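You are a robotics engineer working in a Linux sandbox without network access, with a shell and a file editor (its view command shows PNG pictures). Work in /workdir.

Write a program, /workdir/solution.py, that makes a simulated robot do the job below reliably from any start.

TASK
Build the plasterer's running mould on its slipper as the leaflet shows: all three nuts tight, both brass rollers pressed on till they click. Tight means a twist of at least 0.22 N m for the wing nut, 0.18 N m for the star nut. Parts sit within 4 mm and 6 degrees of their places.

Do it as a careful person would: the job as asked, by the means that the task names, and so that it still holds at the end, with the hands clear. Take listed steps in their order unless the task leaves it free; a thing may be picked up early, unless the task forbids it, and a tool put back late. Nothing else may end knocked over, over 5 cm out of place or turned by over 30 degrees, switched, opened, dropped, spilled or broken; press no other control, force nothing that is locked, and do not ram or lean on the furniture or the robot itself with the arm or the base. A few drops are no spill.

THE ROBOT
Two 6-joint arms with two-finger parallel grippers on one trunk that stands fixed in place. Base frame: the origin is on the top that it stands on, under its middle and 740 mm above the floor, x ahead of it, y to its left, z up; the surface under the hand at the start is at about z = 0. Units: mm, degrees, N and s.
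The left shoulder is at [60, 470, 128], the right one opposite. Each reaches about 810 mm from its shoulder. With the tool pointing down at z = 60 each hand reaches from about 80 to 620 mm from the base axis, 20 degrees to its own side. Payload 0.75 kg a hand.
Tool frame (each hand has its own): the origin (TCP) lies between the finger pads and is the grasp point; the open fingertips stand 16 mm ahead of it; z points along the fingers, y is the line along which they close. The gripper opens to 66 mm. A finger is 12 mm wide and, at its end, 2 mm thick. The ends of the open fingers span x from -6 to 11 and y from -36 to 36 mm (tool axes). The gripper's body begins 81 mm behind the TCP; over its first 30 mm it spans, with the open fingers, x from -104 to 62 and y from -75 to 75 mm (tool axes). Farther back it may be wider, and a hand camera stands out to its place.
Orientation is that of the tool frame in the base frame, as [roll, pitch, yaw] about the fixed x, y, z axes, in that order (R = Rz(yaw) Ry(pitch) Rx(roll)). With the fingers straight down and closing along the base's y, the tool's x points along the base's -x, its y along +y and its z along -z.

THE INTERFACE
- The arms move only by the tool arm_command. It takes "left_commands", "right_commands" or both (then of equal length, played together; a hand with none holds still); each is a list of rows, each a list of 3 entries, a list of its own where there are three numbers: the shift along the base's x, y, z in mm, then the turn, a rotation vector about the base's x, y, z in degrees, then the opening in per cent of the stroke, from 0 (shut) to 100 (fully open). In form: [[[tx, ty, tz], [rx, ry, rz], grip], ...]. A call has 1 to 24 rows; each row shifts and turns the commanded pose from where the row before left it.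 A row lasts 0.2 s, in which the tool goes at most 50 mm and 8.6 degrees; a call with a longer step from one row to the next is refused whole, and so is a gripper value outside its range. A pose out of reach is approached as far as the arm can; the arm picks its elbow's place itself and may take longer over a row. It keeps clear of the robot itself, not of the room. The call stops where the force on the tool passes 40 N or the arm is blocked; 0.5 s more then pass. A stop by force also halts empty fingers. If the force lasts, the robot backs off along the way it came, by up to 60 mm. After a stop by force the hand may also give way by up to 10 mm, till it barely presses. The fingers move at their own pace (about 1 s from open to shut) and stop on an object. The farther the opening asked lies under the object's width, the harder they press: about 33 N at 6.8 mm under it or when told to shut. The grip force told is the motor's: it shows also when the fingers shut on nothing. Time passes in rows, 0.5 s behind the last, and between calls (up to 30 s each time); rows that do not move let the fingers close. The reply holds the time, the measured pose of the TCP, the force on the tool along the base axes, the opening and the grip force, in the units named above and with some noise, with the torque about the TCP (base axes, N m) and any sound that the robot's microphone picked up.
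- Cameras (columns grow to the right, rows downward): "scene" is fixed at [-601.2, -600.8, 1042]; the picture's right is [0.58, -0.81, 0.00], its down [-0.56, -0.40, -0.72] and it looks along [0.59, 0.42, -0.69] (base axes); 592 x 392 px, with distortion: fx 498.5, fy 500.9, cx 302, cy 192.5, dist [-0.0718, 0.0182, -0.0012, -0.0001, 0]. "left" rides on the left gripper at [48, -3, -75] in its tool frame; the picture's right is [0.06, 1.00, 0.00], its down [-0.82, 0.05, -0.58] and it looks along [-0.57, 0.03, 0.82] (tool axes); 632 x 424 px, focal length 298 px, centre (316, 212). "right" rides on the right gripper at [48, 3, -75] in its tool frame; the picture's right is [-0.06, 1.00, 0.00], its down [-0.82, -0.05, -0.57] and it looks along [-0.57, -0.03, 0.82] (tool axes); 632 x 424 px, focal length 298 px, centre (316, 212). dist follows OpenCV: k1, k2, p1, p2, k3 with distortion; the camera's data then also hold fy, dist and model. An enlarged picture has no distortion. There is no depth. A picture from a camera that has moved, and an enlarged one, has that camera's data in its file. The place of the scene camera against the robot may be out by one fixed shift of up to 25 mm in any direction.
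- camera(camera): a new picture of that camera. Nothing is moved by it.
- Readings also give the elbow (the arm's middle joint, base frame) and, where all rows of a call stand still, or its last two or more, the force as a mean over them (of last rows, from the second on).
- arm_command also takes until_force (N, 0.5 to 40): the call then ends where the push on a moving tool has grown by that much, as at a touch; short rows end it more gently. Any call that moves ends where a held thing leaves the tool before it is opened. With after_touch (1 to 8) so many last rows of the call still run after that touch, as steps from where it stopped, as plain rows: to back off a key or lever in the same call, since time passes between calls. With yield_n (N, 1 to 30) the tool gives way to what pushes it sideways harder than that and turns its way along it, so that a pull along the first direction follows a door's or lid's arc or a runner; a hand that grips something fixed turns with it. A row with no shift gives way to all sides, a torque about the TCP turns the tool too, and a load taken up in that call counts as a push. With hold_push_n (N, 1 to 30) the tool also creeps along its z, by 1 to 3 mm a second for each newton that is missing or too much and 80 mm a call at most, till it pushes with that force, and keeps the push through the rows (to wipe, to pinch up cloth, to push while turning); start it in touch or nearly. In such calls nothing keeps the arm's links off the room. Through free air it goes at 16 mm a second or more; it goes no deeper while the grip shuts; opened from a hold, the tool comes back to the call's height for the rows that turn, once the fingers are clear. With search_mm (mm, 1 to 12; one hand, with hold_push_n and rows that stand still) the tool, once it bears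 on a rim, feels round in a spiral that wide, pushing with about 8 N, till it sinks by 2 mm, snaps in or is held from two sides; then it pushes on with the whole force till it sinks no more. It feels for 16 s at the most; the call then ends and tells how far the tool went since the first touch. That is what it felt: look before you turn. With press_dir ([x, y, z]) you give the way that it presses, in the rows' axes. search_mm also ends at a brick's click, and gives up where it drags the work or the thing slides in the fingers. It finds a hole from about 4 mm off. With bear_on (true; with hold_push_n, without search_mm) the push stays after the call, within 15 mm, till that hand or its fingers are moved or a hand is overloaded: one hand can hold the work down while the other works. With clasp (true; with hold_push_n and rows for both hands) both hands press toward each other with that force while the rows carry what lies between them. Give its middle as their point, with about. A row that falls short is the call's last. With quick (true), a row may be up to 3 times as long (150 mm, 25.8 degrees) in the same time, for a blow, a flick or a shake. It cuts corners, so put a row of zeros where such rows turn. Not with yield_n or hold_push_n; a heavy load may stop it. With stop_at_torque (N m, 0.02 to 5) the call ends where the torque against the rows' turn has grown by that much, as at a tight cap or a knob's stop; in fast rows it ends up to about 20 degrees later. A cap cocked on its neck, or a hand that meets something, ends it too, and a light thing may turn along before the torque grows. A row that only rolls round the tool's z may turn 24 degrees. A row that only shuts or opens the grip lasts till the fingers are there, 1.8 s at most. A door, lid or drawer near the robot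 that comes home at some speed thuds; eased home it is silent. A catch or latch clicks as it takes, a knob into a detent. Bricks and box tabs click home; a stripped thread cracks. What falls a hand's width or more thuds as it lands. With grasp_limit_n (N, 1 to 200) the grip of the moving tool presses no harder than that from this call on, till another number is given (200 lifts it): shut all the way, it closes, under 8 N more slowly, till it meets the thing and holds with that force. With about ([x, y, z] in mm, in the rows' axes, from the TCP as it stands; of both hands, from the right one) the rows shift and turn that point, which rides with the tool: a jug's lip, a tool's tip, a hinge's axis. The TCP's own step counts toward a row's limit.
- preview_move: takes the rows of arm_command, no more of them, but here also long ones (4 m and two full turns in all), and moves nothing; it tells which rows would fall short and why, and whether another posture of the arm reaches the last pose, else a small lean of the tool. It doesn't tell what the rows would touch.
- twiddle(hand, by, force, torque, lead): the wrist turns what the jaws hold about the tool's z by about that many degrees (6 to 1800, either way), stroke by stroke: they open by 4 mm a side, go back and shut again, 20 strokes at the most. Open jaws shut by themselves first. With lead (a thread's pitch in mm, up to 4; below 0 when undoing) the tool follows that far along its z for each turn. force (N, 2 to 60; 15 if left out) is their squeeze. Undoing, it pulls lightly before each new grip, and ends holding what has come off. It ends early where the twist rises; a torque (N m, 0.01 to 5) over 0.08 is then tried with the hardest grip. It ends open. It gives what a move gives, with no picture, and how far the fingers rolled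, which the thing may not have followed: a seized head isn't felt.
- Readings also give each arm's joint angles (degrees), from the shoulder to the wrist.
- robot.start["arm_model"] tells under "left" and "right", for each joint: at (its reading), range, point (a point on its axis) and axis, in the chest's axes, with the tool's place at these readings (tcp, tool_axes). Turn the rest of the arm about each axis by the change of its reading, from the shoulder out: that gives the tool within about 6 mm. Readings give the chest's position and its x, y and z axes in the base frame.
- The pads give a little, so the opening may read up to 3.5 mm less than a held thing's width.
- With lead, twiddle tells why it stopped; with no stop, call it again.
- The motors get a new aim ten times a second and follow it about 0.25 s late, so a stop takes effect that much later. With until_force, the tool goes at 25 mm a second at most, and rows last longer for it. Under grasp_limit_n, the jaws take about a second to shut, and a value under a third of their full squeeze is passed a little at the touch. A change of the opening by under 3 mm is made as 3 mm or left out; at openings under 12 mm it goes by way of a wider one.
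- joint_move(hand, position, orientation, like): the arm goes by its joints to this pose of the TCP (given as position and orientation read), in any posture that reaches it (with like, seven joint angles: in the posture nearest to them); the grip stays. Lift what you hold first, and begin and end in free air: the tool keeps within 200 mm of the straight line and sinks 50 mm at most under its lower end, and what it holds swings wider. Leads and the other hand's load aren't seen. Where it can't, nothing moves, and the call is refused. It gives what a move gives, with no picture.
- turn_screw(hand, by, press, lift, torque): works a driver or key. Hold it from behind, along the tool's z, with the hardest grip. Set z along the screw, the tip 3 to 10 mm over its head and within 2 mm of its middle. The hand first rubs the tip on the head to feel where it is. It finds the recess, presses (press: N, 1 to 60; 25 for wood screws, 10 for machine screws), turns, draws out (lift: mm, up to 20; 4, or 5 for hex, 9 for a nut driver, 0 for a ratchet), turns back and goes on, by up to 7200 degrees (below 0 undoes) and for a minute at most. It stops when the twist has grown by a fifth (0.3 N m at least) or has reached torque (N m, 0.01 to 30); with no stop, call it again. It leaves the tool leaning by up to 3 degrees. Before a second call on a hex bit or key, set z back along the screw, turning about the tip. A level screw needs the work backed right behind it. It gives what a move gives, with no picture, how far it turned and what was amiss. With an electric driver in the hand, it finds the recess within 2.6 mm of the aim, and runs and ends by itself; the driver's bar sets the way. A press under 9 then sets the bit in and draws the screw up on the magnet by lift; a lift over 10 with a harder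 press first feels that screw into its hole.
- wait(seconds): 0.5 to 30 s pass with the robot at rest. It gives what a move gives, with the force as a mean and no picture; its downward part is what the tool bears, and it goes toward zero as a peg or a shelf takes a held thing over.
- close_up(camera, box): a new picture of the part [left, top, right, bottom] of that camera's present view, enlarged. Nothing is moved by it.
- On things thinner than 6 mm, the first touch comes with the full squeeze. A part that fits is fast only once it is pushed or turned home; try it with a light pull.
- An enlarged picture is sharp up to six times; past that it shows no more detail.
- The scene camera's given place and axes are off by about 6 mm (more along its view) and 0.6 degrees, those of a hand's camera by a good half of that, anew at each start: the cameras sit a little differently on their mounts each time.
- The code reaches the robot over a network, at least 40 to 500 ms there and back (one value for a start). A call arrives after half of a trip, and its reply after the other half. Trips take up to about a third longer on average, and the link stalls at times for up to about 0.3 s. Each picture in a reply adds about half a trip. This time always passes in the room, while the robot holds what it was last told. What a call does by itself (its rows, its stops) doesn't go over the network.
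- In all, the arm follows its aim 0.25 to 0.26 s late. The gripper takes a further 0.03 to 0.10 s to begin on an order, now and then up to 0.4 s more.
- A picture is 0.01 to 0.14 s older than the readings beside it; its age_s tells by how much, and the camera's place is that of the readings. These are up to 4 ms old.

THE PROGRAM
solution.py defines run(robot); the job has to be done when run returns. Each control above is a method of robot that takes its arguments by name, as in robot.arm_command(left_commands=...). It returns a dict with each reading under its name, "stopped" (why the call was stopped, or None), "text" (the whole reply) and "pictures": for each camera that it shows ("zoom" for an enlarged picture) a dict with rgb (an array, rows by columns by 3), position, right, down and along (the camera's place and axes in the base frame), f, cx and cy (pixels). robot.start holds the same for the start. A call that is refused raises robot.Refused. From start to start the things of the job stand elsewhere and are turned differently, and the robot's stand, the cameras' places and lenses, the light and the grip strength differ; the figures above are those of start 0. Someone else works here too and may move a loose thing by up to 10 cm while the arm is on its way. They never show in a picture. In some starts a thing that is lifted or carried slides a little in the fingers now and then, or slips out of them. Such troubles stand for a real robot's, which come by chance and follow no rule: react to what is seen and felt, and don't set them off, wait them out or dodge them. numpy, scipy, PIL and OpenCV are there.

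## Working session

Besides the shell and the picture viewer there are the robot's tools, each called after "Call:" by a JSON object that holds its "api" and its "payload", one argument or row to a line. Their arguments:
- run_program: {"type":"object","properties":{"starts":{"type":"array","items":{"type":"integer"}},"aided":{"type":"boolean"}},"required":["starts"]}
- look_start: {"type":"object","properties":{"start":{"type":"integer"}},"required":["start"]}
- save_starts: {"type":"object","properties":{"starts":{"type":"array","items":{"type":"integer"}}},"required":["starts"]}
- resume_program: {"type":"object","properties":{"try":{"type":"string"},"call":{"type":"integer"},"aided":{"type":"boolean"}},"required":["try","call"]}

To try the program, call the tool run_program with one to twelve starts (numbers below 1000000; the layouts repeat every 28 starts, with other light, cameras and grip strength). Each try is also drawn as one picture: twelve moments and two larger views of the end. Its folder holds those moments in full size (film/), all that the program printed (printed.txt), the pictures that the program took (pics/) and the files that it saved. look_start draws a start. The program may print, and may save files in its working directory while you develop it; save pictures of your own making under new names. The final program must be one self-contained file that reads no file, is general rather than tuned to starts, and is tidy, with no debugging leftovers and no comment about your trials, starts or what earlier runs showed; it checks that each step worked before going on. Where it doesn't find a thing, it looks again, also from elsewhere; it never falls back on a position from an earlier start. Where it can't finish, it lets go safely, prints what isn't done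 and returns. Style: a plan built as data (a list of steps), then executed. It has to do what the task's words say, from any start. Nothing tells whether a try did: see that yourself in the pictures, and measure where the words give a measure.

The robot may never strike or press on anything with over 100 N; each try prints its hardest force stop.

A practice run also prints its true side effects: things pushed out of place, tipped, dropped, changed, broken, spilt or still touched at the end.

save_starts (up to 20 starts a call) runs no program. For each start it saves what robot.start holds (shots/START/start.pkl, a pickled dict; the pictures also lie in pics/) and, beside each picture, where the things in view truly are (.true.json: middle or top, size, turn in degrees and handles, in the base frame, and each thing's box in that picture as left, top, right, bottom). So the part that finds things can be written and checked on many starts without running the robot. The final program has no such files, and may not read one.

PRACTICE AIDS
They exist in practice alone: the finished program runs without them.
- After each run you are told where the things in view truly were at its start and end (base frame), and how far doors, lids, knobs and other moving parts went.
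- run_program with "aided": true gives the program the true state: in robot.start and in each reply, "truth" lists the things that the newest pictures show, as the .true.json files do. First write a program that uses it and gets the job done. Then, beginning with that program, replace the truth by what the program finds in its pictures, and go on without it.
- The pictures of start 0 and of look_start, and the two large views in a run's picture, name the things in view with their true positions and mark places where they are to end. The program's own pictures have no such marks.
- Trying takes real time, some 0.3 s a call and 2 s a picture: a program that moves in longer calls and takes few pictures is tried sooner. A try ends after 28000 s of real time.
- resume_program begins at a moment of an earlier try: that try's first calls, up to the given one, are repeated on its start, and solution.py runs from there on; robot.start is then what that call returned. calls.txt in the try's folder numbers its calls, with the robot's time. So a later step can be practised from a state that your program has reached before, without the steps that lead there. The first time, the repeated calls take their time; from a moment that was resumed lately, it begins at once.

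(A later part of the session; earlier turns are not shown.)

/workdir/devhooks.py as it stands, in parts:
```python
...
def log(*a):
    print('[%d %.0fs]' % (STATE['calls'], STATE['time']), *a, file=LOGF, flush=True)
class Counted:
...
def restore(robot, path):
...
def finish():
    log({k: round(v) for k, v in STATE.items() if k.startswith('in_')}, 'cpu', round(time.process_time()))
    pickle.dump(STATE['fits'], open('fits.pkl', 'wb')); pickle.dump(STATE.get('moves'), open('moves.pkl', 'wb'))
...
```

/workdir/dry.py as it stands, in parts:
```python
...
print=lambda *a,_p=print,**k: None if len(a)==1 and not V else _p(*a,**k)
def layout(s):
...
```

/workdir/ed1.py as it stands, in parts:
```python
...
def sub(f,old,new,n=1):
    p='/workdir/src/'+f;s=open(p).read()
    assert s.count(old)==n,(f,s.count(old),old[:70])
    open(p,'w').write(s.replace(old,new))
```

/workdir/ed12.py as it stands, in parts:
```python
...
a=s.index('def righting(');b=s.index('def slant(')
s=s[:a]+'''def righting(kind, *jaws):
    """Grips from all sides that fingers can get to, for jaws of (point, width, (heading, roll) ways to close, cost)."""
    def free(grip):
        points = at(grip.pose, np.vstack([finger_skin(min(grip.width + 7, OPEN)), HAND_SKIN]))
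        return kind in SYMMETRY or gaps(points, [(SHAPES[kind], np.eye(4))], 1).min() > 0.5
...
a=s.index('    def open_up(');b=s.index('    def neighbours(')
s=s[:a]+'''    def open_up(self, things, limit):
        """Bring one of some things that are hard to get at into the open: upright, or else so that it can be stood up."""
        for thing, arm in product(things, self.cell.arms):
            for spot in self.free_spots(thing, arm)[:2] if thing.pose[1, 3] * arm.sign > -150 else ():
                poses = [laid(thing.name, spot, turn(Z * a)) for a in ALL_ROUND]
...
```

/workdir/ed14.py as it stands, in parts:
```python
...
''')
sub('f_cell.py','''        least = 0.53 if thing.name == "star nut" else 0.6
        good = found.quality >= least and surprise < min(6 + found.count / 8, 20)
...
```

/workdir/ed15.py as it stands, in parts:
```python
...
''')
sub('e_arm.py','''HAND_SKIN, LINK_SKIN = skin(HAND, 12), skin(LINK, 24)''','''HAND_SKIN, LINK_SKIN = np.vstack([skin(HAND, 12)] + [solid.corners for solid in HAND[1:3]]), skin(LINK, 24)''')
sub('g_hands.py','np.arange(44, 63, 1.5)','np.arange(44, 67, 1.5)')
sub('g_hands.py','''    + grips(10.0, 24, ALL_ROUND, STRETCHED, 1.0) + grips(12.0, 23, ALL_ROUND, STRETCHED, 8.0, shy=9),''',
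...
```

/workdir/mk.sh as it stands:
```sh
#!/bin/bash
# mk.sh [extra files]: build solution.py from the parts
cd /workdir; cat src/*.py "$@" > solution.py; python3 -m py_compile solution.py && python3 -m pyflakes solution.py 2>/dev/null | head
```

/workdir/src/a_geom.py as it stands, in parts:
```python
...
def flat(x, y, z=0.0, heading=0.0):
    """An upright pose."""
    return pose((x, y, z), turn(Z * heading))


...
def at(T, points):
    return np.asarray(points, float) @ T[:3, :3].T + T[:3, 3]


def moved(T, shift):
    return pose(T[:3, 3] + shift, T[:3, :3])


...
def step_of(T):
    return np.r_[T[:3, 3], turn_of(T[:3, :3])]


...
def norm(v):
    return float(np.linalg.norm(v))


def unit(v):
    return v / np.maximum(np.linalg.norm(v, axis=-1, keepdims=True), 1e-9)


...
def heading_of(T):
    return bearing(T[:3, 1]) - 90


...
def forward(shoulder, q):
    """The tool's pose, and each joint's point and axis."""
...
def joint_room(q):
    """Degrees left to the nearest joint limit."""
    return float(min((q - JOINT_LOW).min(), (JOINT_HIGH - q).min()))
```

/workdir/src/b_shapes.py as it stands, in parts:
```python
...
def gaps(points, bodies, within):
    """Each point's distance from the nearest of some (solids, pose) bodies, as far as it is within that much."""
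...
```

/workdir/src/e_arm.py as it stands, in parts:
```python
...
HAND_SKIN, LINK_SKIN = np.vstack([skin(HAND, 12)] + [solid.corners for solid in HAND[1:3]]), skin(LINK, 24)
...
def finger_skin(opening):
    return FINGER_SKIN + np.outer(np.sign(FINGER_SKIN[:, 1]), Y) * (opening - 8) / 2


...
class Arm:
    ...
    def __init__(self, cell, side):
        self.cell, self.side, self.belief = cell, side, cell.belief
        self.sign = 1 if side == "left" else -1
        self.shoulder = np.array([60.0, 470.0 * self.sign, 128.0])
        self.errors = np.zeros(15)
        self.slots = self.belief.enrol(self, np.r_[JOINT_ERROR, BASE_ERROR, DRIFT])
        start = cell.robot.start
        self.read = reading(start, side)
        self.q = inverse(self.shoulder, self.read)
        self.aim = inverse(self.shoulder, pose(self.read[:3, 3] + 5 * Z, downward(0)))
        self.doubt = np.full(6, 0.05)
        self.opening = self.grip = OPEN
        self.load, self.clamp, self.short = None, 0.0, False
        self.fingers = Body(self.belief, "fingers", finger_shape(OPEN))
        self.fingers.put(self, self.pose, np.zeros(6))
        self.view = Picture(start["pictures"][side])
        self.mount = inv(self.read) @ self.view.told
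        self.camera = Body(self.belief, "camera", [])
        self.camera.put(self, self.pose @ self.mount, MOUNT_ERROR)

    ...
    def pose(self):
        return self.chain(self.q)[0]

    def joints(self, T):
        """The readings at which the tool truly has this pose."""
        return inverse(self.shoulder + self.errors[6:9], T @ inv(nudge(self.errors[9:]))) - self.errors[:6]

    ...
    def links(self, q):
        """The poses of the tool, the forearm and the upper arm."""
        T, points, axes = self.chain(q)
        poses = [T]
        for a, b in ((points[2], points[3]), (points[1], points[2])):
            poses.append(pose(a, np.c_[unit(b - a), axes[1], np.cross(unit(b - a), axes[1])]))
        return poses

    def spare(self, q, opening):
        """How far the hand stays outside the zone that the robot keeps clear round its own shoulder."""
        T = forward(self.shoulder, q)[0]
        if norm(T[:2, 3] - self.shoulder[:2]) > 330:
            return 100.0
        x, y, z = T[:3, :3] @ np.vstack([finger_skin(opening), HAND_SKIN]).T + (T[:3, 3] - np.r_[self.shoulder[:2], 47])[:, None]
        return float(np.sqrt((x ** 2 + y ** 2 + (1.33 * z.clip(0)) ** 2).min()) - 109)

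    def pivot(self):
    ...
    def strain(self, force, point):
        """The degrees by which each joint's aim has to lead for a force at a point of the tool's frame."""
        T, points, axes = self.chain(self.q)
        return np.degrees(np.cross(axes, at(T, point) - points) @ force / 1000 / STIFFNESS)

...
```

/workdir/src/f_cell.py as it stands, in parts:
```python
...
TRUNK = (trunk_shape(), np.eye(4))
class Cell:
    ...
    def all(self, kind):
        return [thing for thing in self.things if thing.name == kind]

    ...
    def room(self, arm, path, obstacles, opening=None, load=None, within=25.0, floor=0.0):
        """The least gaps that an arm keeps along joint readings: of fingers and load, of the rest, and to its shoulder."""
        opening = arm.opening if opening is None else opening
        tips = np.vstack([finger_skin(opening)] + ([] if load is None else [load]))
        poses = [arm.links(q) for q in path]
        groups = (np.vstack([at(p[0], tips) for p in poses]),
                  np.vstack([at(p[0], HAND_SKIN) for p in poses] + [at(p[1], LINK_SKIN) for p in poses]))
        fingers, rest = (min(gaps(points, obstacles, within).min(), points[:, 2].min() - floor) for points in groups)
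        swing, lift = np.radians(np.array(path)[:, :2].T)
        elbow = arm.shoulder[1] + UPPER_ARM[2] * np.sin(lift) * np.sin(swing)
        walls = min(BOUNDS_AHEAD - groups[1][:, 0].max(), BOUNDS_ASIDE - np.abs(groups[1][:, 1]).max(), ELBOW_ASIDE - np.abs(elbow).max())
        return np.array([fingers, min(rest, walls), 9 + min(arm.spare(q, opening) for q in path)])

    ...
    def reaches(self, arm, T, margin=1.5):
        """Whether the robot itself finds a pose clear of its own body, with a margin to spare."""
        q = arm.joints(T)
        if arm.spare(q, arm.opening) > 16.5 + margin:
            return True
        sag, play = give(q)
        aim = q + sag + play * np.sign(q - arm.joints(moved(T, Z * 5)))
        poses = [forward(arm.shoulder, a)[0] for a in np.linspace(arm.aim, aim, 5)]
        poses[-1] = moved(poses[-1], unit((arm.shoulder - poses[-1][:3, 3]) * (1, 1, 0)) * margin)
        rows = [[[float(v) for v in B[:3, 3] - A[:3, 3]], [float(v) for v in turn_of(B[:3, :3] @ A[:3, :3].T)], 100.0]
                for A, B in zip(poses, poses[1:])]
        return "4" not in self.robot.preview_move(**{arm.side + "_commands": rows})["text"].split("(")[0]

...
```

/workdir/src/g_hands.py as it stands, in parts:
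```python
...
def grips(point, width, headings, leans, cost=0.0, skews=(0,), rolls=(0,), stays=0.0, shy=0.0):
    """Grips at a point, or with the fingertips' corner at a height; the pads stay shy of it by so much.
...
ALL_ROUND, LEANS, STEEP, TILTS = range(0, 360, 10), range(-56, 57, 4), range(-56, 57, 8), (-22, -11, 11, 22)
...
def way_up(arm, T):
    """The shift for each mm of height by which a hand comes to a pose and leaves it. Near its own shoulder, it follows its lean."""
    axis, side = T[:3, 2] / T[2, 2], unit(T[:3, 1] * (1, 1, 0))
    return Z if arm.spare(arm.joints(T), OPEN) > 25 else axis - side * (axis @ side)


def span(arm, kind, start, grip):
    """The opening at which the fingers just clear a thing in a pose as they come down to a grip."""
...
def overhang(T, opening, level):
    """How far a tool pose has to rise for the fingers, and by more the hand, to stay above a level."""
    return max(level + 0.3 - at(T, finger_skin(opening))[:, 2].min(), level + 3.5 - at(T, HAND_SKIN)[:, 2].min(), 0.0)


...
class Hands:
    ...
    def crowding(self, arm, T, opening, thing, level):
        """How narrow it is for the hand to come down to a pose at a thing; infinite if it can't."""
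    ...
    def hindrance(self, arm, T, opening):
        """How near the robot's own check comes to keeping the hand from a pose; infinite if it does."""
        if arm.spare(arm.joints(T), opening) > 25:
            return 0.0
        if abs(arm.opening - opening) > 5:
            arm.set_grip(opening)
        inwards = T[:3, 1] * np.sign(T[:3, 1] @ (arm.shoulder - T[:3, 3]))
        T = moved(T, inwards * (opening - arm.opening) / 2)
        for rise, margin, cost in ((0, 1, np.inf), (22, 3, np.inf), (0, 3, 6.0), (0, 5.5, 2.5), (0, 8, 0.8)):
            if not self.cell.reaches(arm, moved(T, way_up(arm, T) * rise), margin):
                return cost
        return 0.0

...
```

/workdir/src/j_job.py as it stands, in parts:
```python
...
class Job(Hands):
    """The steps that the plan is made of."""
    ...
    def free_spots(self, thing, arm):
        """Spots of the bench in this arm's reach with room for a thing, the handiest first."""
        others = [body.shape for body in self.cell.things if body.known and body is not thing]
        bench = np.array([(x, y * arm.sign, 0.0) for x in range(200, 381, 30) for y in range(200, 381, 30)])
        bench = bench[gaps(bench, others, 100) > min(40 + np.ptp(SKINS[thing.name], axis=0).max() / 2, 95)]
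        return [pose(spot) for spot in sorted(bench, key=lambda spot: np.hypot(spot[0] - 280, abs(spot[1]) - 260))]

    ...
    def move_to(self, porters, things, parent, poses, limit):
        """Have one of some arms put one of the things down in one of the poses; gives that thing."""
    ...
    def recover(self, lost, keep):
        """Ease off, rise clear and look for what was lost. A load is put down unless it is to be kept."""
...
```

```bash
cd /workdir; cat > ed16.py <<'E'
from ed1 import sub
sub('e_arm.py','''        self.errors = np.zeros(15)
''','''        self.zones = ((np.r_[self.shoulder[:2], 47], 109), (47 * Z, 57))
        self.errors = np.zeros(15)
''')
sub('e_arm.py','''        """How far the hand stays outside the zone that the robot keeps clear round its own shoulder."""
        T = forward(self.shoulder, q)[0]
        if norm(T[:2, 3] - self.shoulder[:2]) > 330:
            return 100.0
        x, y, z = T[:3, :3] @ np.vstack([finger_skin(opening), HAND_SKIN]).T + (T[:3, 3] - np.r_[self.shoulder[:2], 47])[:, None]
        return float(np.sqrt((x ** 2 + y ** 2 + (1.33 * z.clip(0)) ** 2).min()) - 109)
''','''        """How far the hand stays outside the zones that the robot keeps clear round its own shoulder and trunk."""
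        T, spare = forward(self.shoulder, q)[0], 100.0
        for middle, radius in self.zones:
            if norm(T[:2, 3] - middle[:2]) < radius + 220:
                x, y, z = (at(T, np.vstack([finger_skin(opening), HAND_SKIN])) - middle).T
                spare = min(spare, float(np.sqrt((x ** 2 + y ** 2 + (1.33 * z.clip(0)) ** 2).min()) - radius))
        return spare

    def inwards(self, T):
        """The level direction from a pose to the nearer of those zones."""
        middle, _ = min(self.zones, key=lambda zone: norm(zone[0][:2] - T[:2, 3]) - zone[1])
        return unit((middle - T[:3, 3]) * (1, 1, 0))
''')
sub('f_cell.py','unit((arm.shoulder - poses[-1][:3, 3]) * (1, 1, 0)) * margin)','arm.inwards(poses[-1]) * margin)')
sub('f_cell.py','of fingers and load, of the rest, and to its shoulder."""','of fingers and load, of the rest, and to its zones."""')
sub('g_hands.py','np.sign(T[:3, 1] @ (arm.shoulder - T[:3, 3]))','np.sign(T[:3, 1] @ arm.inwards(T))')
sub('g_hands.py','Near its own shoulder, it follows its lean.','Near the robot, it follows its lean.')
E
python3 ed16.py; ./mk.sh; cat dry.py; cat devhooks.py; cat exp6.py; cat src/j_job.py
```

```text
# dry run of the plan with an ideal robot and no pictures: dry.py layout... (>=100: random layouts)
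exec(open('off.py').read())
import time,traceback,copy
src=open('/workdir/devhooks.py').read();exec(src[src.index('def from_truth'):src.index('def checkpoint')],globals())
V=os.environ.get('V')
def log(*a):
    if V or a[0] in('move','shift','drag','TROUBLE','press','window'):
        if a[0]=='move': OUT.append('%s %.1f'%(a[1][:4],a[3]))
        elif a[0]=='shift': OUT.append('[%s %s>%d,%d,%d %.1f]'%(a[1][0],a[2][:4],*a[3],a[5]))
        elif a[0]=='drag': OUT.append('[DRAG %d,%d>%d,%d>%d,%d %.0f %.1f]'%(*a[1][:2],*a[2][:2],*a[3][:2],a[4],a[5]))
        elif a[0]=='TROUBLE': OUT.append('!!%s'%a[1])
        elif a[0]=='press': OUT.append('press %.1f'%a[1][0])
        elif a[0]=='window': OUT.append('w%d'%(a[2]-a[1]))
        if V: print(*a)
class Refused(Exception): pass
LIM=float(os.environ.get('LIM',5.5))
_s=open('t33.py').read();exec(_s[_s.index('Ts,op='):_s.index("if __name__")].replace(';print((al/np.diag(Ki)).std())',''))
NP=[0]
def reaches(s,a,T,m=1.5):
    q=a.joints(T);sp=a.spare(q,a.opening)
    if sp>16.5+m: return True
    NP[0]+=1
    if a.side=='right':
        U=forward(sh,q)[0];f,r=feat(U,a.opening);k=np.exp(-((F-f)**2).sum(-1)/2/l**2)*400
        if np.sqrt(max(400-k@Ki@k,0))<6 and U[2,3]<45: return margin(U,a.opening)>m
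    return sp>LIM+m-1.5
Cell.reaches=reaches
Cell.look=lambda s,arm,things,points=None,slacks={}: {t:True for t in things if t.known}
Cell.fit=lambda *a,**k: True
Scout.find=lambda s,*a,**k: [setattr(t,"placed",True) for t in s.cell.things if t.upset]
Scout.survey=lambda s: [s.cell.park(a) for a in s.cell.arms]
def follow(s,path,pace=30,free=True,**o):
    s.q=np.array(path[-1]);s.aim=s.q.copy();s.read=forward(s.shoulder,s.q)[0];return {'stopped':None,'text':'snap',s.side+'_force':[0,0,0]}
Arm.follow=follow
Arm.pause=lambda s,*a,**k: {'stopped':None,'text':'',s.side+'_torque':[0,0,.6]}
def set_grip(s,w,**k):
    s.grip=w;s.opening=w or getattr(s,'expect',0);s.expect=0;s.fingers.solids=finger_shape(s.opening)
Arm.set_grip=set_grip
def roll(s,by,rate=0,**k):
    s.follow([s.q+np.eye(6)[5]*(2 if k else by)]);return dict(stopped=True)
Arm.roll=roll
_ap=Hands.approach
def ap(s,arm,thing,local,opening):
    _ap(s,arm,thing,local,opening);arm.expect=[g.width for g in GRIPS[thing.name]+RIGHTING.get(thing.name,[]) if g.pose is local][0] if opening else 0
Hands.approach=ap
_t=Job.tighten
def tighten(s,kind,arm):
    n=s.fitted[kind,arm.sign];n.local[2,3]=THREADS[kind].bottom;_t(s,kind,arm)
Job.tighten=tighten
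TR=[json.load(open(f'/workdir/shots/{s}/pics/000_scene.true.json'))['things'] for s in range(26)]
for s in range(26):
    for k in ('left','right'):
        for t in json.load(open(f'/workdir/shots/{s}/pics/000_{k}.true.json'))['things']:
            if not any(u['name']==t['name'] and u['centre']==t['centre'] for u in TR[s]): TR[s].append(t)
    if sum('washer' in t['name'] for t in TR[s])<2: TR[s].append(dict(name='washer',centre=[12,-340,21],yaw=0,tilt=0))
print=lambda *a,_p=print,**k: None if len(a)==1 and not V else _p(*a,**k)
def layout(s):
    class Rb: start=pickle.load(open(f'/workdir/shots/0/start.pkl','rb'))
    Rb.Refused=Refused
    r=np.random.default_rng(s)
    while True:
        c=Cell(Rb)
        if s<100: from_truth(c,TR[s]);return c
        d=[]
        for names in (('slipper',),('leaflet',),('brace',),('washer',),('wing',),('roller',),('star',)):
            d+=[copy.deepcopy(t) for t in TR[r.integers(26)] if any(n in t['name'] for n in names)]
        for t in d:
            if 'washer' in t['name']:
                if t['centre'][2]<20:
                    peg=np.array([12,-260 if t['centre'][1]>-300 else -340]);v=np.array(t['centre'][:2])-peg;a=r.uniform(0,6.28)
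                    if norm(v)<24: t['centre'][:2]=list(peg+norm(v)*np.array([np.cos(a),np.sin(a)]))
            elif 'leaflet' not in t['name'] and 'slipper' not in t['name']:
                t['centre'][:2]=list(np.array(t['centre'][:2])+r.normal(size=2)*(4 if 'wing' in t['name'] else 12));t['yaw']+=r.normal()*8
        from_truth(c,d)
        ok=all(gaps(at(t.pose,SKINS[t.name])+Z*.5*0,[u.shape for u in c.things if u.known and u is not t and (u.name!='tray' or t.name not in MIRRORING)]+[TRUNK],10).min()>(1 if t.name in MIRRORING else 8)
               for t in c.things if t.known and t.name in PAIRED+('star nut','slipper'))
        if ok: return c
if __name__=='__main__':
  for s in map(int,sys.argv[1:]):
    NP[0]=0;OUT=[];t0=time.time();c=layout(s);J=Job(c)
    for t in c.things:
        if not t.known: OUT.append('nt:'+t.name)
    try:
        for n,step in enumerate(PLAN):
            if V: print('STEP',step)
            if not J.attempt(*step): OUT.append('FAILED %s'%(step,));break
    except Exception: OUT.append(traceback.format_exc())
    print(s,'%.0fs'%(time.time()-t0),'np',NP[0],' '.join(OUT),flush=True)


# ================================================================ development only
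import pickle, time, sys, os, traceback
from PIL import Image
np.set_printoptions(precision=2, suppress=True, linewidth=200)
LOGF = open('log.txt', 'w')
STATE = dict(calls=0, pic=0, time=0.0, truth=None, fits=[])
def log(*a):
    print('[%d %.0fs]' % (STATE['calls'], STATE['time']), *a, file=LOGF, flush=True)
class Counted:
    def __init__(s, r): s.r = r; s.start = r.start; s.Refused = r.Refused
    def __getattr__(s, n):
        f = getattr(s.r, n)
        def g(**k):
            STATE['calls'] += 1
            t0 = time.time(); r = f(**k); STATE['in_' + n] = STATE.get('in_' + n, 0) + time.time() - t0; STATE['time'] = r.get('time', STATE['time'])
            if r.get('truth'): STATE['truth'] = r['truth']
            if r.get('pictures'): STATE['pic'] = STATE['calls']; STATE['raw'] = list(r['pictures'].values())[0]
            extra = {a: b for a, b in k.items() if 'commands' not in a}
            if n not in ('camera', 'close_up', 'preview_move'):
                lines = [l for l in r['text'].split('\n') if l and not l.startswith(('left_', 'right_', 'left joints', 'right joints', 'time', 'chest', 'truth', 'stops so far', 'stopped in'))]
                if r['stopped'] or lines or (extra and n != 'wait'): log(n, extra, 'stopped:', r['stopped'], ' | '.join(lines)[:400])
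            if n == 'preview_move' and 'short' in r['text']: log('preview', r['text'][:60])
            return r
        return g
_measure = Cell.measure
def measure(self, picture, arm, thing, *a, **k):
    found, spread = _measure(self, picture, arm, thing, *a, **k)
    if found is not None and not k:
        log('  fit', STATE['pic'], arm.side, thing.name, 'q %.2f n %d' % (found.quality, found.count), 'step', found.step, 'sd', np.sqrt(np.diag(spread)))
        others = self.around(arm, thing) + ([] if thing is arm.fingers else [arm.fingers.shape])
        T = thing.pose @ nudge(found.step)
        o = Outline(picture, arm.camera.pose, (thing.solids, T), others, 5)
        os.makedirs('ov', exist_ok=True)
        if not hasattr(picture, 'ov'): picture.ov = picture.rgb.copy()
        if len(o.points):
            off, w = find_edges(picture, o, 3)
            for p, a, b in zip(o.pixels, off, w):
                cv2.circle(picture.ov, tuple(int(v) for v in np.round(p * 8)), 7, (0, 255, 255) if b > .25 and abs(a) < 1.2 else (255, 0, 255), -1, cv2.LINE_AA, 3)
        Image.fromarray(picture.ov).save('ov/%04d_%s.jpg' % (STATE['pic'], arm.side), quality=88)
        STATE['fits'].append(dict(pic=STATE['pic'], side=arm.side, kind=thing.name, T=T, cam=arm.camera.pose, q=found.quality, opening=arm.opening, tool=arm.pose,
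                                  others=[(t.name, t.pose) for t in self.things if t.known and t is not thing], arm2=(self.other(arm).opening, self.other(arm).links(self.other(arm).q))))
    return found, spread
Cell.measure = measure
_follow = Arm.follow
def follow(self, path, pace=30.0, free=True, **o):
    q0, a0, sag = self.q.copy(), self.aim.copy(), self.doubt.copy()
    r = _follow(self, path, pace, free, **o)
    STATE.setdefault('moves', []).append(dict(call=STATE['calls'], side=self.side, q0=q0, a0=a0, sag=sag, path=np.array(path), aim=self.aim.copy(), q=self.q.copy(), free=free, load=self.load and self.load.name, stopped=r['stopped'], force=r[self.side + '_force']))
    return r
Arm.follow = follow
def from_truth(cell, truth):
    used = []
    def place(kind, T, sd=(3, 3, .1, .05, .05, 1.5)):
        t = [t for t in cell.all(kind) if t not in used][0]; used.append(t); t.put(None, T, sd)
    place('tray', flat(40, -300), (1, 1, .1, .05, .05, .3)); place('socket', flat(215, 195, 22), (1, 1, .1, .05, .05, .3)); place('hanger', flat(175, 315, 14), (1, 1, .1, .05, .05, .3))
    place('stock', flat(215, 195, 22), (1, 1, .5, .5, .3, .5)); place('template', flat(175, 315, 14), (1, 1, .5, .5, .5, 1))
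    for t in truth:
        n = t['name']; x, y, z = t['centre']; h = t['yaw'] + 90
        for kind in ('slipper', 'brace', 'roller', 'leaflet'):
            if kind in n: place(kind, flat(x, y, 0, h), (1, 1, .1, .05, .05, .7))
        if 'star' in n: place('star nut', flat(x, y, 0, h), (1, 1, .1, .05, .05, 3))
        if 'wing' in n: place('wing nut', flat(x, y, 8, h), (1, 1, .1, .05, .05, 2))
        if 'washer' in n:
            peg = np.array([12, -260 if y > -300 else -340]); d = unit(np.r_[peg - (x, y), 0.])
            place('washer', pose((x, y, z - .5), turn(np.cross(d, Z) * t['tilt'])) @ pose((0, 0, -2.5)), (1, 1, .5, .05 + t['tilt'] / 8, .05 + t['tilt'] / 8, .1))
def checkpoint(obj, name):
    cell = obj if isinstance(obj, Cell) else obj.cell
    r = cell.robot; cell.robot = None
    pickle.dump((obj, STATE['calls']), open('ck_%04d.pkl' % STATE['calls'], 'wb')); cell.robot = r
    log('CHECKPOINT', name)
def restore(robot, path):
    obj, STATE['calls'] = pickle.load(open(path, 'rb'))
    cell = obj if isinstance(obj, Cell) else obj.cell
    cell.robot = robot
    for t in cell.things: t.solids = SHAPES[t.name]
    for t in cell.belief.members:
        if 'known' in t.__dict__: t.placed = t.__dict__.pop('known')
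    for a in cell.arms: a.fingers.solids = finger_shape(a.opening)
    return obj
def finish():
    log({k: round(v) for k, v in STATE.items() if k.startswith('in_')}, 'cpu', round(time.process_time()))
    pickle.dump(STATE['fits'], open('fits.pkl', 'wb')); pickle.dump(STATE.get('moves'), open('moves.pkl', 'wb'))
_m = sys.modules['devmod'] = type(sys)('devmod')
for _k, _v in list(globals().items()):
    if isinstance(_v, type) and _v.__module__ == __name__: _v.__module__ = 'devmod'; setattr(_m, _k, _v)
def run(robot):
    robot=Counted(robot);t0=time.time()
    if robot.start['time']>0:
        def far(p):
            c=pickle.load(open(p,'rb'))[0].cell
            return sum(norm((a.read-reading(robot.start,a.side))[:3,3]) for a in c.arms)
        J=restore(robot,min(open('/workdir/resume.txt').read().split(),key=far))
    else:
        J=Job(Cell(robot));J.n=0
    try:
        stop=J.n+1 if robot.start['time']>0 and os.path.exists('/workdir/one.txt') else len(PLAN)
        while J.n<stop:
            log('STEP',J.n,*PLAN[J.n],'real %.0f'%(time.time()-t0))
            if not J.attempt(*PLAN[J.n]): print('FAILED',PLAN[J.n]);break
            J.n+=1;J.memo={};checkpoint(J,J.n)
    except Exception: log(traceback.format_exc());print(traceback.format_exc()[-400:])
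    finish();print('step',J.n,'real %.0f'%(time.time()-t0),'sim %.0f'%STATE['time'])


# ---------------------------------------------------------------- the job

Thread = namedtuple("Thread", "bottom pitch height ahead opening torque")
STOCK_TOP, ROLLER_HOME, HOLD = 146.5, 24.3, 12.0
THREADS = {"wing nut": Thread(bottom=39.0, pitch=1.25, height=20.5, ahead=66, opening=52, torque=0.5),
           "star nut": Thread(bottom=148.0, pitch=1.25, height=33.0, ahead=90, opening=46, torque=0.4)}
WAYS_ON = {"stock": WayOn(18.0, (0, 0, -18), 4.0), "brace": WayOn(31.0, (0, -41, 0), 4.0), "washer": WayOn(19.0, (0, 0, 0), 10.0),
           "wing nut": WayOn(6.5, (0, 0, 0), 3.5), "template": WayOn(16.5, (12, 0, FLANGE), 5.0),
           "star nut": WayOn(7.0, (0, 0, 0), 4.0), "roller": WayOn(8.5, (0, 0, 0), 5.0)}


def seat_of(kind, sign):
    """Where a part goes on the slipper, on its left (+1) or right (-1); for a nut, where its thread takes."""
    return flat(*{"stock": (0, 0, 22), "brace": (42, 65.8 * sign, 22, 90 + 90 * sign), "washer": (42, 107 * sign, 34),
                  "wing nut": (42, 107 * sign, 46.5), "template": (0, 0, 22), "star nut": (12, 0, 155),
                  "roller": (-50, 115 * sign, 26)}[kind])


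class Job(Hands):
    """The steps that the plan is made of."""

    def __init__(self, cell):
        super().__init__(cell)
        self.scout, self.slipper, self.fitted = Scout(cell), cell.one("slipper"), {}

    def loose(self, kind):
        """The parts of a kind that aren't fitted yet."""
        self.scout.find([kind])
        things = [thing for thing in self.cell.all(kind) if thing.known and thing not in self.fitted.values()]
        if not things:
            raise Trouble("the %s can't be found" % kind)
        return things

    def goals(self, kind, arm):
        seat = self.slipper.pose @ seat_of(kind, arm.sign)
        return [seat @ flat(0, 0, 0, a) for a in ALL_ROUND] if kind in SYMMETRY else [seat]

    def free_spots(self, thing, arm):
        """Spots of the bench in this arm's reach with room for a thing, the handiest first."""
        others = [body.shape for body in self.cell.things if body.known and body is not thing]
        bench = np.array([(x, y * arm.sign, 0.0) for x in range(200, 381, 30) for y in range(200, 381, 30)])
        bench = bench[gaps(bench, others, 100) > min(40 + np.ptp(SKINS[thing.name], axis=0).max() / 2, 95)]
        return [pose(spot) for spot in sorted(bench, key=lambda spot: np.hypot(spot[0] - 280, abs(spot[1]) - 260))]

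    def rests(self, thing, arm):
        """Where to put a thing down for this arm: in its holder, on the work, which both arms reach, or on the bench; (parent, pose)."""
        if thing.name in HOLDERS:
            holder = self.cell.one(HOLDERS[thing.name][0])
            return [(holder, holder.pose)]
        spots = [(self.slipper, self.slipper.pose @ flat(-10, 76 * arm.sign, 22))]
        if thing.name in SYMMETRY and ("stock", 1) in self.fitted:
            spots = [(self.slipper, self.slipper.pose @ flat(42, 0, STOCK_TOP))]
        spots = [spot for spot in spots if not any(norm((body.pose - spot[1])[:3, 3]) < 20 for body in self.cell.things)]
        return spots + [(None, spot) for spot in self.free_spots(thing, arm)[:2]]

    def store(self, arm, parent, poses):
        """Put the load down in one of some poses where it can wait."""
        kind = arm.load.name
        self.put(arm, parent, poses, *[WAYS_ON[kind]] * (kind in HOLDERS and parent is not None))

    def move_to(self, porters, things, parent, poses, limit):
        """Have one of some arms put one of the things down in one of the poses; gives that thing."""
< truncated lines 257-283 >
...ose[1, 3] * arm.sign > -150 else ():
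                poses = [laid(thing.name, spot, turn(Z * a)) for a in ALL_ROUND]
                if thing.name in HOLDERS:
                    poses = [T for _, T in self.rests(thing, arm)]
                elif self.move_to([arm], [thing], None, poses, limit) or thing.name == "washer" and self.drag(arm, thing, poses):
                    return True
                lying = self.lying(arm, thing, spot, poses) if fallen(thing.name, thing.pose) else None
                if lying and self.move_to([arm], [thing], None, lying, limit):
                    return True
        return False

    def lying(self, arm, thing, spot, goals):
        """Poses for a fallen thing to lie in on a spot, from which an arm can bring it to one of some goals."""
        kind = thing.name
        lie = max((lie for lie in LIES[kind] if abs(lie[2, 2]) < 0.2), key=lambda lie: lie[2] @ thing.pose[2, :3])
        moves = {a: self.best_move(arm, thing, laid(kind, spot, turn(Z * a) @ lie), goals, 1.5 * FAIR) for a in range(0, 360, 30)}
        least = min((move.cost for move in moves.values() if move), default=0)
        return [laid(kind, spot, turn(Z * a) @ lie @ turn(Z * spin)) for a, move in moves.items() if move and move.cost < least + 2
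                for spin in range(0, 360, 30 if kind in ("roller", "star nut") else 360)]

    def neighbours(self, things, within):
        """The other loose parts that lie close to some things, the closest first."""
        middles = np.array([at(thing.pose, SKINS[thing.name].mean(0)) for thing in things])
        away = {body: gaps(middles, [body.shape], within).min() for body in self.cell.things
                if body.name in LOOSE and body.known and body.parent is None and body not in things}
        return sorted((body for body in away if away[body] < within), key=away.get)

    def within_reach(self, kind, arm):
        """Shift parts of a kind about till this arm can bring one to its place; gives it and the move."""
        for _ in range(7):
            things, goals, self.memo = self.loose(kind), self.goals(kind, arm), {}
            for limit, within in ((FAIR, 70), (np.inf, 140)):
                chosen = self.choose(arm, things, goals, limit)
                if chosen:
                    return chosen
                if self.pass_on(arm, things, goals, limit) or self.open_up(things + self.neighbours(things, within), limit):
                    break
            else:
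                break
        raise Trouble("the %s hand can't get at the %s" % (arm.side, kind))

    def touch(self, arm, spot, force):
        """Bear down with the shut fingertips at a tool pose in the slipper's frame."""
        cell, slipper = self.cell, self.slipper
        arm.set_grip(0)
        cell.travel(arm, moved(slipper.pose @ spot, Z * 22))
        arm.pause()
        if self.watch(arm, slipper) is False:
            raise Trouble("the slipper isn't where it was", slipper)
        arm.settle(moved(slipper.pose @ spot, Z * 4), 1.0, FINGERTIPS)
        arm.line(moved(slipper.pose @ spot, -Z * 1.5), free=False)
        return arm.bear(-Z * force)

    def window(self, arm, nut, T, opening):
        """The longest run of readings through which the last joint turns the open hand clear of everything."""
        q, obstacles = arm.joints(T), self.cell.around(arm, nut)
        rooms = {roll: self.cell.room(arm, [np.r_[q[:5], roll]], obstacles, opening, within=10) for roll in range(-168, 169, 3)}
        for margin in (6, 5, 4, 3):
            runs = groupby(rooms, key=lambda roll: (rooms[roll][:2] > (1, margin)).all())
            run = max((list(rolls) for clear, rolls in runs if clear), key=len, default=[0])
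            if run[-1] - run[0] > SYMMETRY[nut.name] + 4:
                return run[0], run[-1]
        raise Trouble("there is no room to turn the %s" % nut.name)

    # ---- the steps

    def survey(self, kind, arm):
        self.scout.survey()

    def centre(self, kind, arm):
        """Draw the slipper to where each arm reaches its own half and both reach the middle."""
        cell, slipper = self.cell, self.slipper
        others = [body.shape for body in cell.things if body.known and body is not slipper] + [TRUNK]
        rated = []
        for x in range(196, 217, 4):
            for y in range(-20, 17, 4):
                for heading in (-6, -3, 0, 3, 6):
                    goal = flat(x, y, 0, heading)
                    points = np.vstack([at(blend(slipper.pose, goal, share), SKINS[kind][::3]) for share in (0.5, 1)])
                    cost = ((x - 208) / 8) ** 2 + ((y + 3) / 10) ** 2 + (heading / 4) ** 2
                    rated.append((cost + (16 - gaps(points, others, 16).min()) ** 2 / 12, len(rated), goal))
        goal = min(rated)[2]
        log('centre', step_of(goal), min(rated)[0])
        off = step_of(inv(goal) @ slipper.pose)
        if norm(off[:2]) < 6 and abs(off[5]) < 3:
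            return
        for hand in (arm, cell.other(arm)):
            chosen = self.choose(hand, [slipper], [goal])
            if chosen:
                break
        else:
            raise Trouble("neither hand can get at the slipper")
        self.take(hand, *chosen)
        for lead in (0, 0.7):
            short = (goal - slipper.pose)[:3, 3].clip(-12, 12) * (1, 1, 0)
            hand.line(self.tool_for(hand, moved(goal, lead * short)), pace=8, free=False)
            hand.pause()
            slipper.loosen((1, 1, 0.3, 0.3, 0.3, 4))
            cell.look(hand, [slipper])
        self.let_go(hand, None, flat(*slipper.pose[:2, 3], 0, heading_of(slipper.pose)), (2, 2, 0.1, 0.05, 0.05, 2))
        self.lift(hand, 40)
        self.confirm(hand, slipper)
        log('slipper', step_of(slipper.pose))
        if norm(step_of(inv(goal) @ slipper.pose)[[0, 1, 5]] / (8, 10, 5)) > 1:
            raise Trouble("the slipper isn't in the middle")

    def hand_over(self, kind, arm):
        """Put a part where this arm can take it, unless one is there already."""
        self.within_reach(kind, arm)

    def fit(self, kind, arm):
        """Put a part in its place on this arm's side."""
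        slipper = self.slipper
        if arm.load is None:
            thing, move = self.within_reach(kind, arm)
            log('move', kind, 'cost', move.cost, step_of(move.grip.pose), move.opening)
            self.grab(arm, thing, move)
        thing = arm.load
        local = self.put(arm, slipper, self.goals(kind, arm), WAYS_ON[kind])
        slipper.loosen((0.5, 0.5, 0, 0, 0, 0.3))
        self.confirm(arm, thing, slipper)
        off = step_of(inv(local) @ thing.local)
        log('seated', kind, off)
        if norm(off[:2]) > 3.2 or abs(off[2]) > (4.5 if kind in SYMMETRY else 3) or norm(off[3:5]) > 5:
            raise Trouble("the %s doesn't sit right" % kind)
        play = flat(*off[:2] * (kind == "washer"), 0, off[5] * (kind in THREADS))
        thing.put(slipper, slipper.pose @ local @ play, (0.3, 0.3, 0.3, 0.2, 0.2, 0.5))
        self.fitted[kind, arm.sign] = thing

    def tighten(self, kind, arm):
        """Screw a nut down stroke by stroke and draw it tight, while the other hand holds the slipper."""
        cell, slipper, helper = self.cell, self.slipper, self.cell.other(arm)
        nut, thread = self.fitted[kind, arm.sign], THREADS[kind]
        self.touch(helper, flat(-12, 105 * helper.sign, 22) @ pinch(cornered(0, 25), 90 * helper.sign, 25), HOLD)

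        def grip(height):
            return slipper.pose @ pose(np.r_[nut.local[:2, 3], height + thread.height], downward(heading_of(nut.local) + thread.ahead))

        def start():
            T = grip(nut.local[2, 3])
            roll = arm.joints(T)[5]
            return T @ flat(0, 0, 0, least + (roll - least) % SYMMETRY[kind] - roll)

        least, most = self.window(arm, nut, grip(thread.bottom), thread.opening)
        log('window', least, most)
        arm.set_grip(thread.opening)
        cell.travel(arm, moved(start(), Z * 25))
        arm.pause()
        self.watch(arm, nut, slipper)
        arm.settle(moved(start(), Z * 15), 1.0)
        snug, twist = False, 0.0
        for stroke in range(30):
            arm.settle(start(), 1.2, tries=3)
            arm.bear(0 * Z)
            arm.set_grip(0)
            before = arm.q[5]
            log('stroke', stroke, 'grip', arm.opening, 'q6 %.0f' % before, 'nut', nut.local[:3, 3], 'S', step_of(slipper.pose)[[0, 1, 5]])
            if not snug and arm.roll(most - arm.q[5], 12, stop_at_torque=0.12)["stopped"]:
                snug = True
                helper.bear(-Z * HOLD)
            if snug:
                arm.bear(-4 * Z)
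            while snug and twist < thread.torque and arm.q[5] < most:
                arm.roll(4)
                twist = arm.pause(2)[arm.side + "_torque"][2]
                log('   q6 %.0f twist %.2f' % (arm.q[5], twist), arm.opening)
            turned = arm.q[5] - before
            nut.local = moved(nut.local @ flat(0, 0, 0, -turned), -Z * thread.pitch * turned / 360)
            nut.loosen((0, 0, 0.2, 0, 0, 5 + 10 * snug))
            slipper.loosen((0.7, 0.7, 0, 0, 0, 0.3))
            arm.bear(0 * Z)
            arm.set_grip(thread.opening)
            if twist >= thread.torque:
                break
            arm.roll(arm.joints(start())[5] - arm.q[5])
            cell.look(arm, [slipper, nut], at(nut.pose, SKINS[kind]), {slipper: NUDGED, nut: (0, 0, 1, 0, 0, 25)})
            snug = snug and twist > 0.1
            if abs(arm.joints(start())[5] - arm.q[5]) > 20:
                arm.roll(arm.joints(start())[5] - arm.q[5])
        self.lift(arm, 35)
        self.lift(helper, 35)
        nut.loosen((0, 0, 1, 0, 0, 0))
        self.watch(arm, nut, slipper)
        log('tight', kind, twist, nut.local[:3, 3])
        if twist < thread.torque or nut.local[2, 3] > thread.bottom + 2.5:
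            raise Trouble("the %s isn't tight" % kind)

    def press(self, kind, arm):
        """Press a roller home on its pin with the fingertips."""
        roller, slipper = self.fitted[kind, arm.sign], self.slipper
        top = flat(*roller.local[:2, 3], roller.local[2, 3] + 18)
        rated = [(grip.cost + self.strain(arm, T) + self.crowding(arm, T, 0, roller, 22), k, top @ grip.pose)
                 for k, grip in enumerate(grips(0, 0, range(0, 360, 30), (-10, -5, 0, 5, 10)))
                 for T in [slipper.pose @ top @ grip.pose]]
        log('press', min(rated)[:2])
        heard = self.touch(arm, min(rated)[2], 4)["text"]
        for force in (8, 12, 16, 20, 25, 30):
            if "snap" not in heard and "click" not in heard:
                heard = arm.bear(-Z * force)["text"] + arm.pause(2)["text"]
                log('  force', force, at(inv(slipper.pose) @ arm.pose, FINGERTIPS), "snap" in heard)
        self.lift(arm, 30)
        roller.loosen((0, 0, 3, 0, 0, 0))
        self.confirm(arm, roller, slipper)
        log('pressed', step_of(roller.local))
        if "snap" not in heard and "click" not in heard and roller.local[2, 3] > ROLLER_HOME:
            raise Trouble("the roller doesn't click home")

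    def clear(self, kind, arm):
        """Take both hands away from the work."""
        for hand in (arm, self.cell.other(arm)):
            self.cell.park(hand)

    # ---- when a step fails

    def recover(self, lost, keep):
        """Ease off, rise clear and look for what was lost. A load is put down unless it is to be kept."""
        for thing in lost:
            self.scout.lose(thing)
        for arm in self.cell.arms:
            if arm.pose[2, 3] < 230:
                arm.bear(0 * Z)
                if arm.load is self.slipper:
                    self.let_go(arm, None, self.slipper.pose, NUDGED)
                if arm.load is None and arm.grip == 0 and arm.opening > 1:
                    arm.set_grip(min(arm.opening + 9, OPEN))
                self.lift(arm, max(110 - arm.pose[2, 3], 35))
        self.scout.find({thing.name for thing in lost})
        for arm in self.cell.arms:
            if arm.load is not None and not keep(arm):
                self.set_down(arm)

    def set_down(self, arm):
        """Put the load back in its holder, or else on the bench, as upright as the hand can bring it."""
        thing, hanging = arm.load, downward(0) @ arm.load.local[:3, :3]
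        righted = unit(np.cross(hanging[:, 2], Z)) * tilt_of(hanging)
        places = [(holder, [T]) for holder, T in self.rests(thing, arm) if thing.name in HOLDERS]
        places += [(None, [laid(thing.name, spot, turn(Z * a) @ turn(share * righted) @ hanging)
                           for spot in self.free_spots(thing, arm)[:4] for a in ALL_ROUND[::2]]) for share in (1, 0.7, 0.4, 0)]
        for place in places:
            try:
                self.store(arm, *place)
                break
            except Trouble:
                if arm.load is None or place is places[-1]:
                    raise
        self.scout.lose(thing)

    def attempt(self, action, kind, side):
        """Do a step of the plan, trying again after a trouble; tells whether it got done."""
        arm, lost = getattr(self.cell, side), None
        for tries in range(10):
            self.memo = {}
            try:
                if lost is not None:
                    self.recover(lost, lambda hand: action == "fit" and hand is arm and tries % 2)
                if action != "survey":
                    self.loose("slipper")
                getattr(self, action)(kind, arm)
                return True
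            except (Trouble, self.cell.robot.Refused) as trouble:
                print("%s %s (%s): %s" % (action, kind, side, trouble))
                log('TROUBLE', trouble)
                lost = getattr(trouble, "lost", ())
        for last in (lambda: self.recover(lost, lambda hand: False), lambda: self.clear(kind, arm)):
            try:
                last()
            except (Trouble, self.cell.robot.Refused) as trouble:
                print("while stopping:", trouble)
        return False


PLAN = [
    ("survey", "things", "left"),
    ("centre", "slipper", "left"),
    ("hand_over", "brace", "left"),
    ("fit", "stock", "left"),
    ("fit", "brace", "right"),
    ("fit", "brace", "left"),
    ("fit", "washer", "right"),
    ("fit", "washer", "left"),
    ("fit", "wing nut", "right"),
    ("tighten", "wing nut", "right"),
    ("fit", "wing nut", "left"),
    ("tighten", "wing nut", "left"),
    ("fit", "template", "left"),
    ("fit", "star nut", "left"),
    ("tighten", "star nut", "left"),
    ("fit", "roller", "left"),
    ("press", "roller", "left"),
    ("fit", "roller", "right"),
    ("press", "roller", "right"),
    ("clear", "hands", "right"),
]


def run(robot):
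    job = Job(Cell(robot))
    for done, step in enumerate(PLAN):
        if not job.attempt(*step):
            print("Not done:", "; ".join("%s %s (%s)" % left for left in PLAN[done:]))
            return
    print("The running mould is built.")
```

```bash
cd /workdir; (time python3 dry.py 18 ) 2>&1 | tail -5; sed -n 50,82p src/j_job.py; grep -n "CHECKPOINT\|STEP" runs/038_start18/log.txt | head -8
```

```text
18 132s np 210 [r brac>198,72,22 2.9] stoc 2.5 brac 2.5 brac 2.6 wash 3.7 [r wash>250,-3,146 9.1] wash 2.8 wing 3.2 w192 [r wing>250,-3,146 4.5] wing 2.6 w192 temp 2.7 star 3.3 w336 roll 2.7 press 1.3 !!the right hand can't get at the roller !!the right hand can't get at the roller !!the right hand can't get at the roller !!the right hand can't get at the roller !!the right hand can't get at the roller !!the right hand can't get at the roller !!the right hand can't get at the roller !!the right hand can't get at the roller !!the right hand can't get at the roller !!the right hand can't get at the roller FAILED ('fit', 'roller', 'right')

real	2m14.814s
user	2m14.736s
sys	0m0.048s
            holder = self.cell.one(HOLDERS[thing.name][0])
            return [(holder, holder.pose)]
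        spots = [(self.slipper, self.slipper.pose @ flat(-10, 76 * arm.sign, 22))]
        if thing.name in SYMMETRY and ("stock", 1) in self.fitted:
            spots = [(self.slipper, self.slipper.pose @ flat(42, 0, STOCK_TOP))]
        spots = [spot for spot in spots if not any(norm((body.pose - spot[1])[:3, 3]) < 20 for body in self.cell.things)]
        return spots + [(None, spot) for spot in self.free_spots(thing, arm)[:2]]

    def store(self, arm, parent, poses):
        """Put the load down in one of some poses where it can wait."""
        kind = arm.load.name
        self.put(arm, parent, poses, *[WAYS_ON[kind]] * (kind in HOLDERS and parent is not None))

    def move_to(self, porters, things, parent, poses, limit):
        """Have one of some arms put one of the things down in one of the poses; gives that thing."""
        for porter in porters:
            chosen = self.choose(porter, things, poses, limit)
            if chosen:
                log('shift', porter.side, chosen[0].name, poses[0][:3, 3], 'cost', chosen[1].cost, step_of(chosen[1].grip.pose), chosen[1].opening)
                self.grab(porter, *chosen)
                self.store(porter, parent, poses)
                self.confirm(porter, chosen[0], *self.cell.landmarks(chosen[0]))
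                return chosen[0]
        return None

    def pass_on(self, arm, things, goals, limit):
        """Have either arm put one of the things where this arm can bring it to one of the goals from."""
        period = SYMMETRY.get(things[0].name, 360)
        for parent, spot in self.rests(things[0], arm):
            rated = {heading: self.best_move(arm, things[0], spot @ flat(0, 0, 0, heading), goals, FAIR)
                     for heading in range(0, period, {"brace": 180, "stock": 360, "template": 360}.get(things[0].name, 30))}
            rated = {heading: move.cost for heading, move in rated.items() if move}
            poses = [spot @ flat(0, 0, 0, a) for heading, cost in rated.items() if cost < min(rated.values()) + 0.6
3:[0 0s] STEP 0 survey things left real 4
254:[38 108s] CHECKPOINT 1
255:[38 108s] STEP 1 centre slipper left real 397
264:[60 138s] CHECKPOINT 2
265:[60 138s] STEP 2 hand_over brace left real 440
310:[116 204s] CHECKPOINT 3
311:[116 204s] STEP 3 fit stock left real 537
335:[145 243s] CHECKPOINT 4
```

```bash
cd /workdir; cat > t70.py <<'E'
import sys
sys.argv=['x']
exec(open('dry.py').read())
c=layout(18);J=Job(c);a=c.left
r=min(c.all('roller'),key=lambda t:t.pose[0,3]);print(r.pose[:3,3],heading_of(r.pose))
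out=[]
for h,shy in ((9,0),(10,5),(11,8),(11,11),(13,8),(13,11)):
  for lean in np.arange(-70,-50,1.5):
    for hd in range(180,230,2):
        g=grips(h,23,[hd-heading_of(r.pose)],[lean],shy=shy)[0];T=r.pose@g.pose
        q=a.joints(T)
        if joint_room(q)<0.4: continue
        op=span(a,'roller',r.pose,g)+4
        out.append((a.spare(q,op),h,shy,lean,hd,op,joint_room(q),overhang(T,op,0),at(T,HAND_SKIN)[:,2].min(),J.strain(a,T),J.crowding(a,T,op,r,0)))
for key in ((9,0),(10,5),(11,8),(11,11),(13,8),(13,11)):
    o=[x for x in out if x[1:3]==key and x[7]<.6]
    for x in sorted(o,reverse=True)[:5]: print(np.round(x,1))
    print()
E
python3 t70.py
```

```text
[-36.  74.   0.] 17.000000000000014
```

```bash
cd /workdir; sed -i 's/for hd in range(180,230,2)/for hd in range(0,360,2)/' t70.py; python3 t70.py
```

```text
[-36.  74.   0.] 17.000000000000014
```

```bash
cd /workdir; cat >> t70.py <<'E'
import builtins
_p=builtins.print
_p(len(out))
for key in ((9,0),(10,5),(11,8),(11,11),(13,8),(13,11)):
    o=[x for x in out if x[1:3]==key and x[7]<.6]
    for x in sorted(o,reverse=True)[:5]: _p(np.round(x,1))
    _p()
E
python3 t70.py
```

```text
[-36.  74.   0.] 17.000000000000014






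640

[ -1.6  10.    5.  -64.  204.   28.2   0.5   0.    3.5   2.7   inf]
[ -3.   10.    5.  -64.  202.   28.2   0.7   0.    3.5   2.2   inf]
[ -4.4  10.    5.  -64.  200.   28.2   0.8   0.    3.5   1.9   inf]
[ -4.6  10.    5.  -62.5 200.   28.2   0.4   0.    6.3   3.2   inf]
[ -5.8  10.    5.  -64.  198.   28.2   0.9   0.    3.5   1.8   inf]

[  2.8  11.    8.  -64.  208.   27.8   0.5   0.    4.5   2.7   inf]
[  1.7  11.    8.  -64.  206.   27.3   0.8   0.    4.5   2.    inf]
[  0.1  11.    8.  -64.  204.   27.5   1.    0.    4.5   1.7   inf]
[ -0.2  11.    8.  -62.5 204.   27.5   0.6   0.    7.3   2.4   inf]
[ -1.4  11.    8.  -64.  202.   27.7   1.2   0.    4.5   1.5   inf]

[  6.   11.   11.  -64.  210.   27.    0.8   0.    4.5   2.2   inf]
[  4.7  11.   11.  -64.  208.   27.    1.1   0.    4.5   1.7   inf]
[  4.3  11.   11.  -62.5 208.   27.    0.6   0.    7.3   2.4   inf]
[  3.2  11.   11.  -64.  206.   27.    1.3   0.    4.5   1.5   inf]
[  2.9  11.   11.  -62.5 206.   27.    0.9   0.    7.3   1.9   inf]

[  4.8  13.    8.  -65.5 210.   27.    0.7   0.    3.6   2.4   inf]
[  3.5  13.    8.  -65.5 208.   27.    1.    0.    3.6   1.9   inf]
[  3.2  13.    8.  -64.  208.   27.    0.5   0.    6.5   2.7   inf]
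[  2.   13.    8.  -65.5 206.   27.3   1.2   0.    3.6   1.6   inf]
[  1.7  13.    8.  -64.  206.   27.2   0.8   0.    6.5   2.    inf]

[  7.5  13.   11.  -65.5 212.   27.    0.8   0.    3.6   2.1   inf]
[  6.3  13.   11.  -65.5 210.   27.    1.2   0.    3.6   1.7   inf]
[  6.   13.   11.  -64.  210.   27.    0.8   0.    6.5   2.2   inf]
[  5.   13.   11.  -65.5 208.   27.    1.5   0.    3.6   1.5   inf]
[  4.7  13.   11.  -64.  208.   27.    1.1   0.    6.5   1.7   inf]
```

```bash
cd /workdir; cat > t71.py <<'E'
import sys,builtins
sys.argv=['x']
exec(open('dry.py').read());print=builtins.print
np.set_printoptions(precision=1,suppress=True)
c=layout(18);J=Job(c);a=c.left
r=min(c.all('roller'),key=lambda t:t.pose[0,3])
for t in c.things: print(t.name,t.known and step_of(t.pose))
g=grips(11,23,[208-heading_of(r.pose)],[-64],shy=8)[0];T=r.pose@g.pose;op=28
print(a.joints(T),way_up(a,T))
for s in (0,6,15,30):
    q=a.joints(moved(T,way_up(a,T)*s));p=a.links(q)
    for b in [t for t in c.things if t.known and t is not r]+[None]:
        o=[b.shape if b else TRUNK]
        v=[gaps(at(p[0],finger_skin(op)),o,20).min(),gaps(at(p[0],HAND_SKIN),o,20).min(),gaps(at(p[1],LINK_SKIN),o,20).min()]
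        if min(v)<19: print(s,b and b.name,np.array(v))
E
python3 t71.py
```

```text
slipper [204. -21.   0.   0.   0. -29.]
stock [215. 195.  22.   0.   0.   0.]
template [175. 315.  14.   0.   0.   0.]
brace [ 158. -298.    0.    0.    0.   -4.]
brace [ 331. -287.    0.    0.    0.  -18.]
washer [  27. -273.    8.    0.    0.    0.]
washer [  11.1 -324.2   12.3  -29.9   -1.8    0. ]
wing nut [  78. -275.    8.    0.    0.    5.]
wing nut [  58. -337.    8.    0.    0.  -18.]
star nut [ 29. 249.   0.   0.   0.  32.]
roller [-36.  74.   0.   0.   0.  17.]
roller [111. 233.   0.   0.   0.  30.]
tray [  40. -300.    0.    0.    0.    0.]
socket [215. 195.  22.   0.   0.   0.]
hanger [175. 315.  14.   0.   0.   0.]
leaflet [468.  62.   0.   0.   0.  -4.]
[-75.9  23.6 128.9 -89.3  60.8 149.1] [1.8 1.  1. ]
0 stock [20.   7.4  2. ]
0 None [10.6 20.  20. ]
6 stock [20.  -2.9 -5.4]
6 None [17. 20. 20.]
15 stock [20.  -7.1 -1.5]
30 stock [20.  -7.3 -3.8]
```

```bash
cd /workdir; cat > exp10.py <<'E'
def run(robot):
    robot=Counted(robot);t0=time.time()
    J=restore(robot,'/workdir/runs/038_start18/ck_0145.pkl');c=J.cell;a=c.left
    for b in c.arms: b.zones=((np.r_[b.shoulder[:2],47],109),(47*Z,57))
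    r=min(c.all('roller'),key=lambda t:t.pose[0,3]);log('roller',step_of(r.pose))
    for k in range(3):
        try:
            J.memo={}
            poses=[J.free_spots(r,a)[0]@flat(0,0,0,h) for h in ALL_ROUND]
            res=J.move_to([a],[r],None,poses,np.inf);print('moved',res is not None,time.time()-t0)
            break
        except Trouble as t:
            print(t);log('TROUBLE',t);J.recover(t.lost,lambda h:False)
    finish()
E
./mk.sh devhooks.py exp10.py
```

```text
(no output)
```

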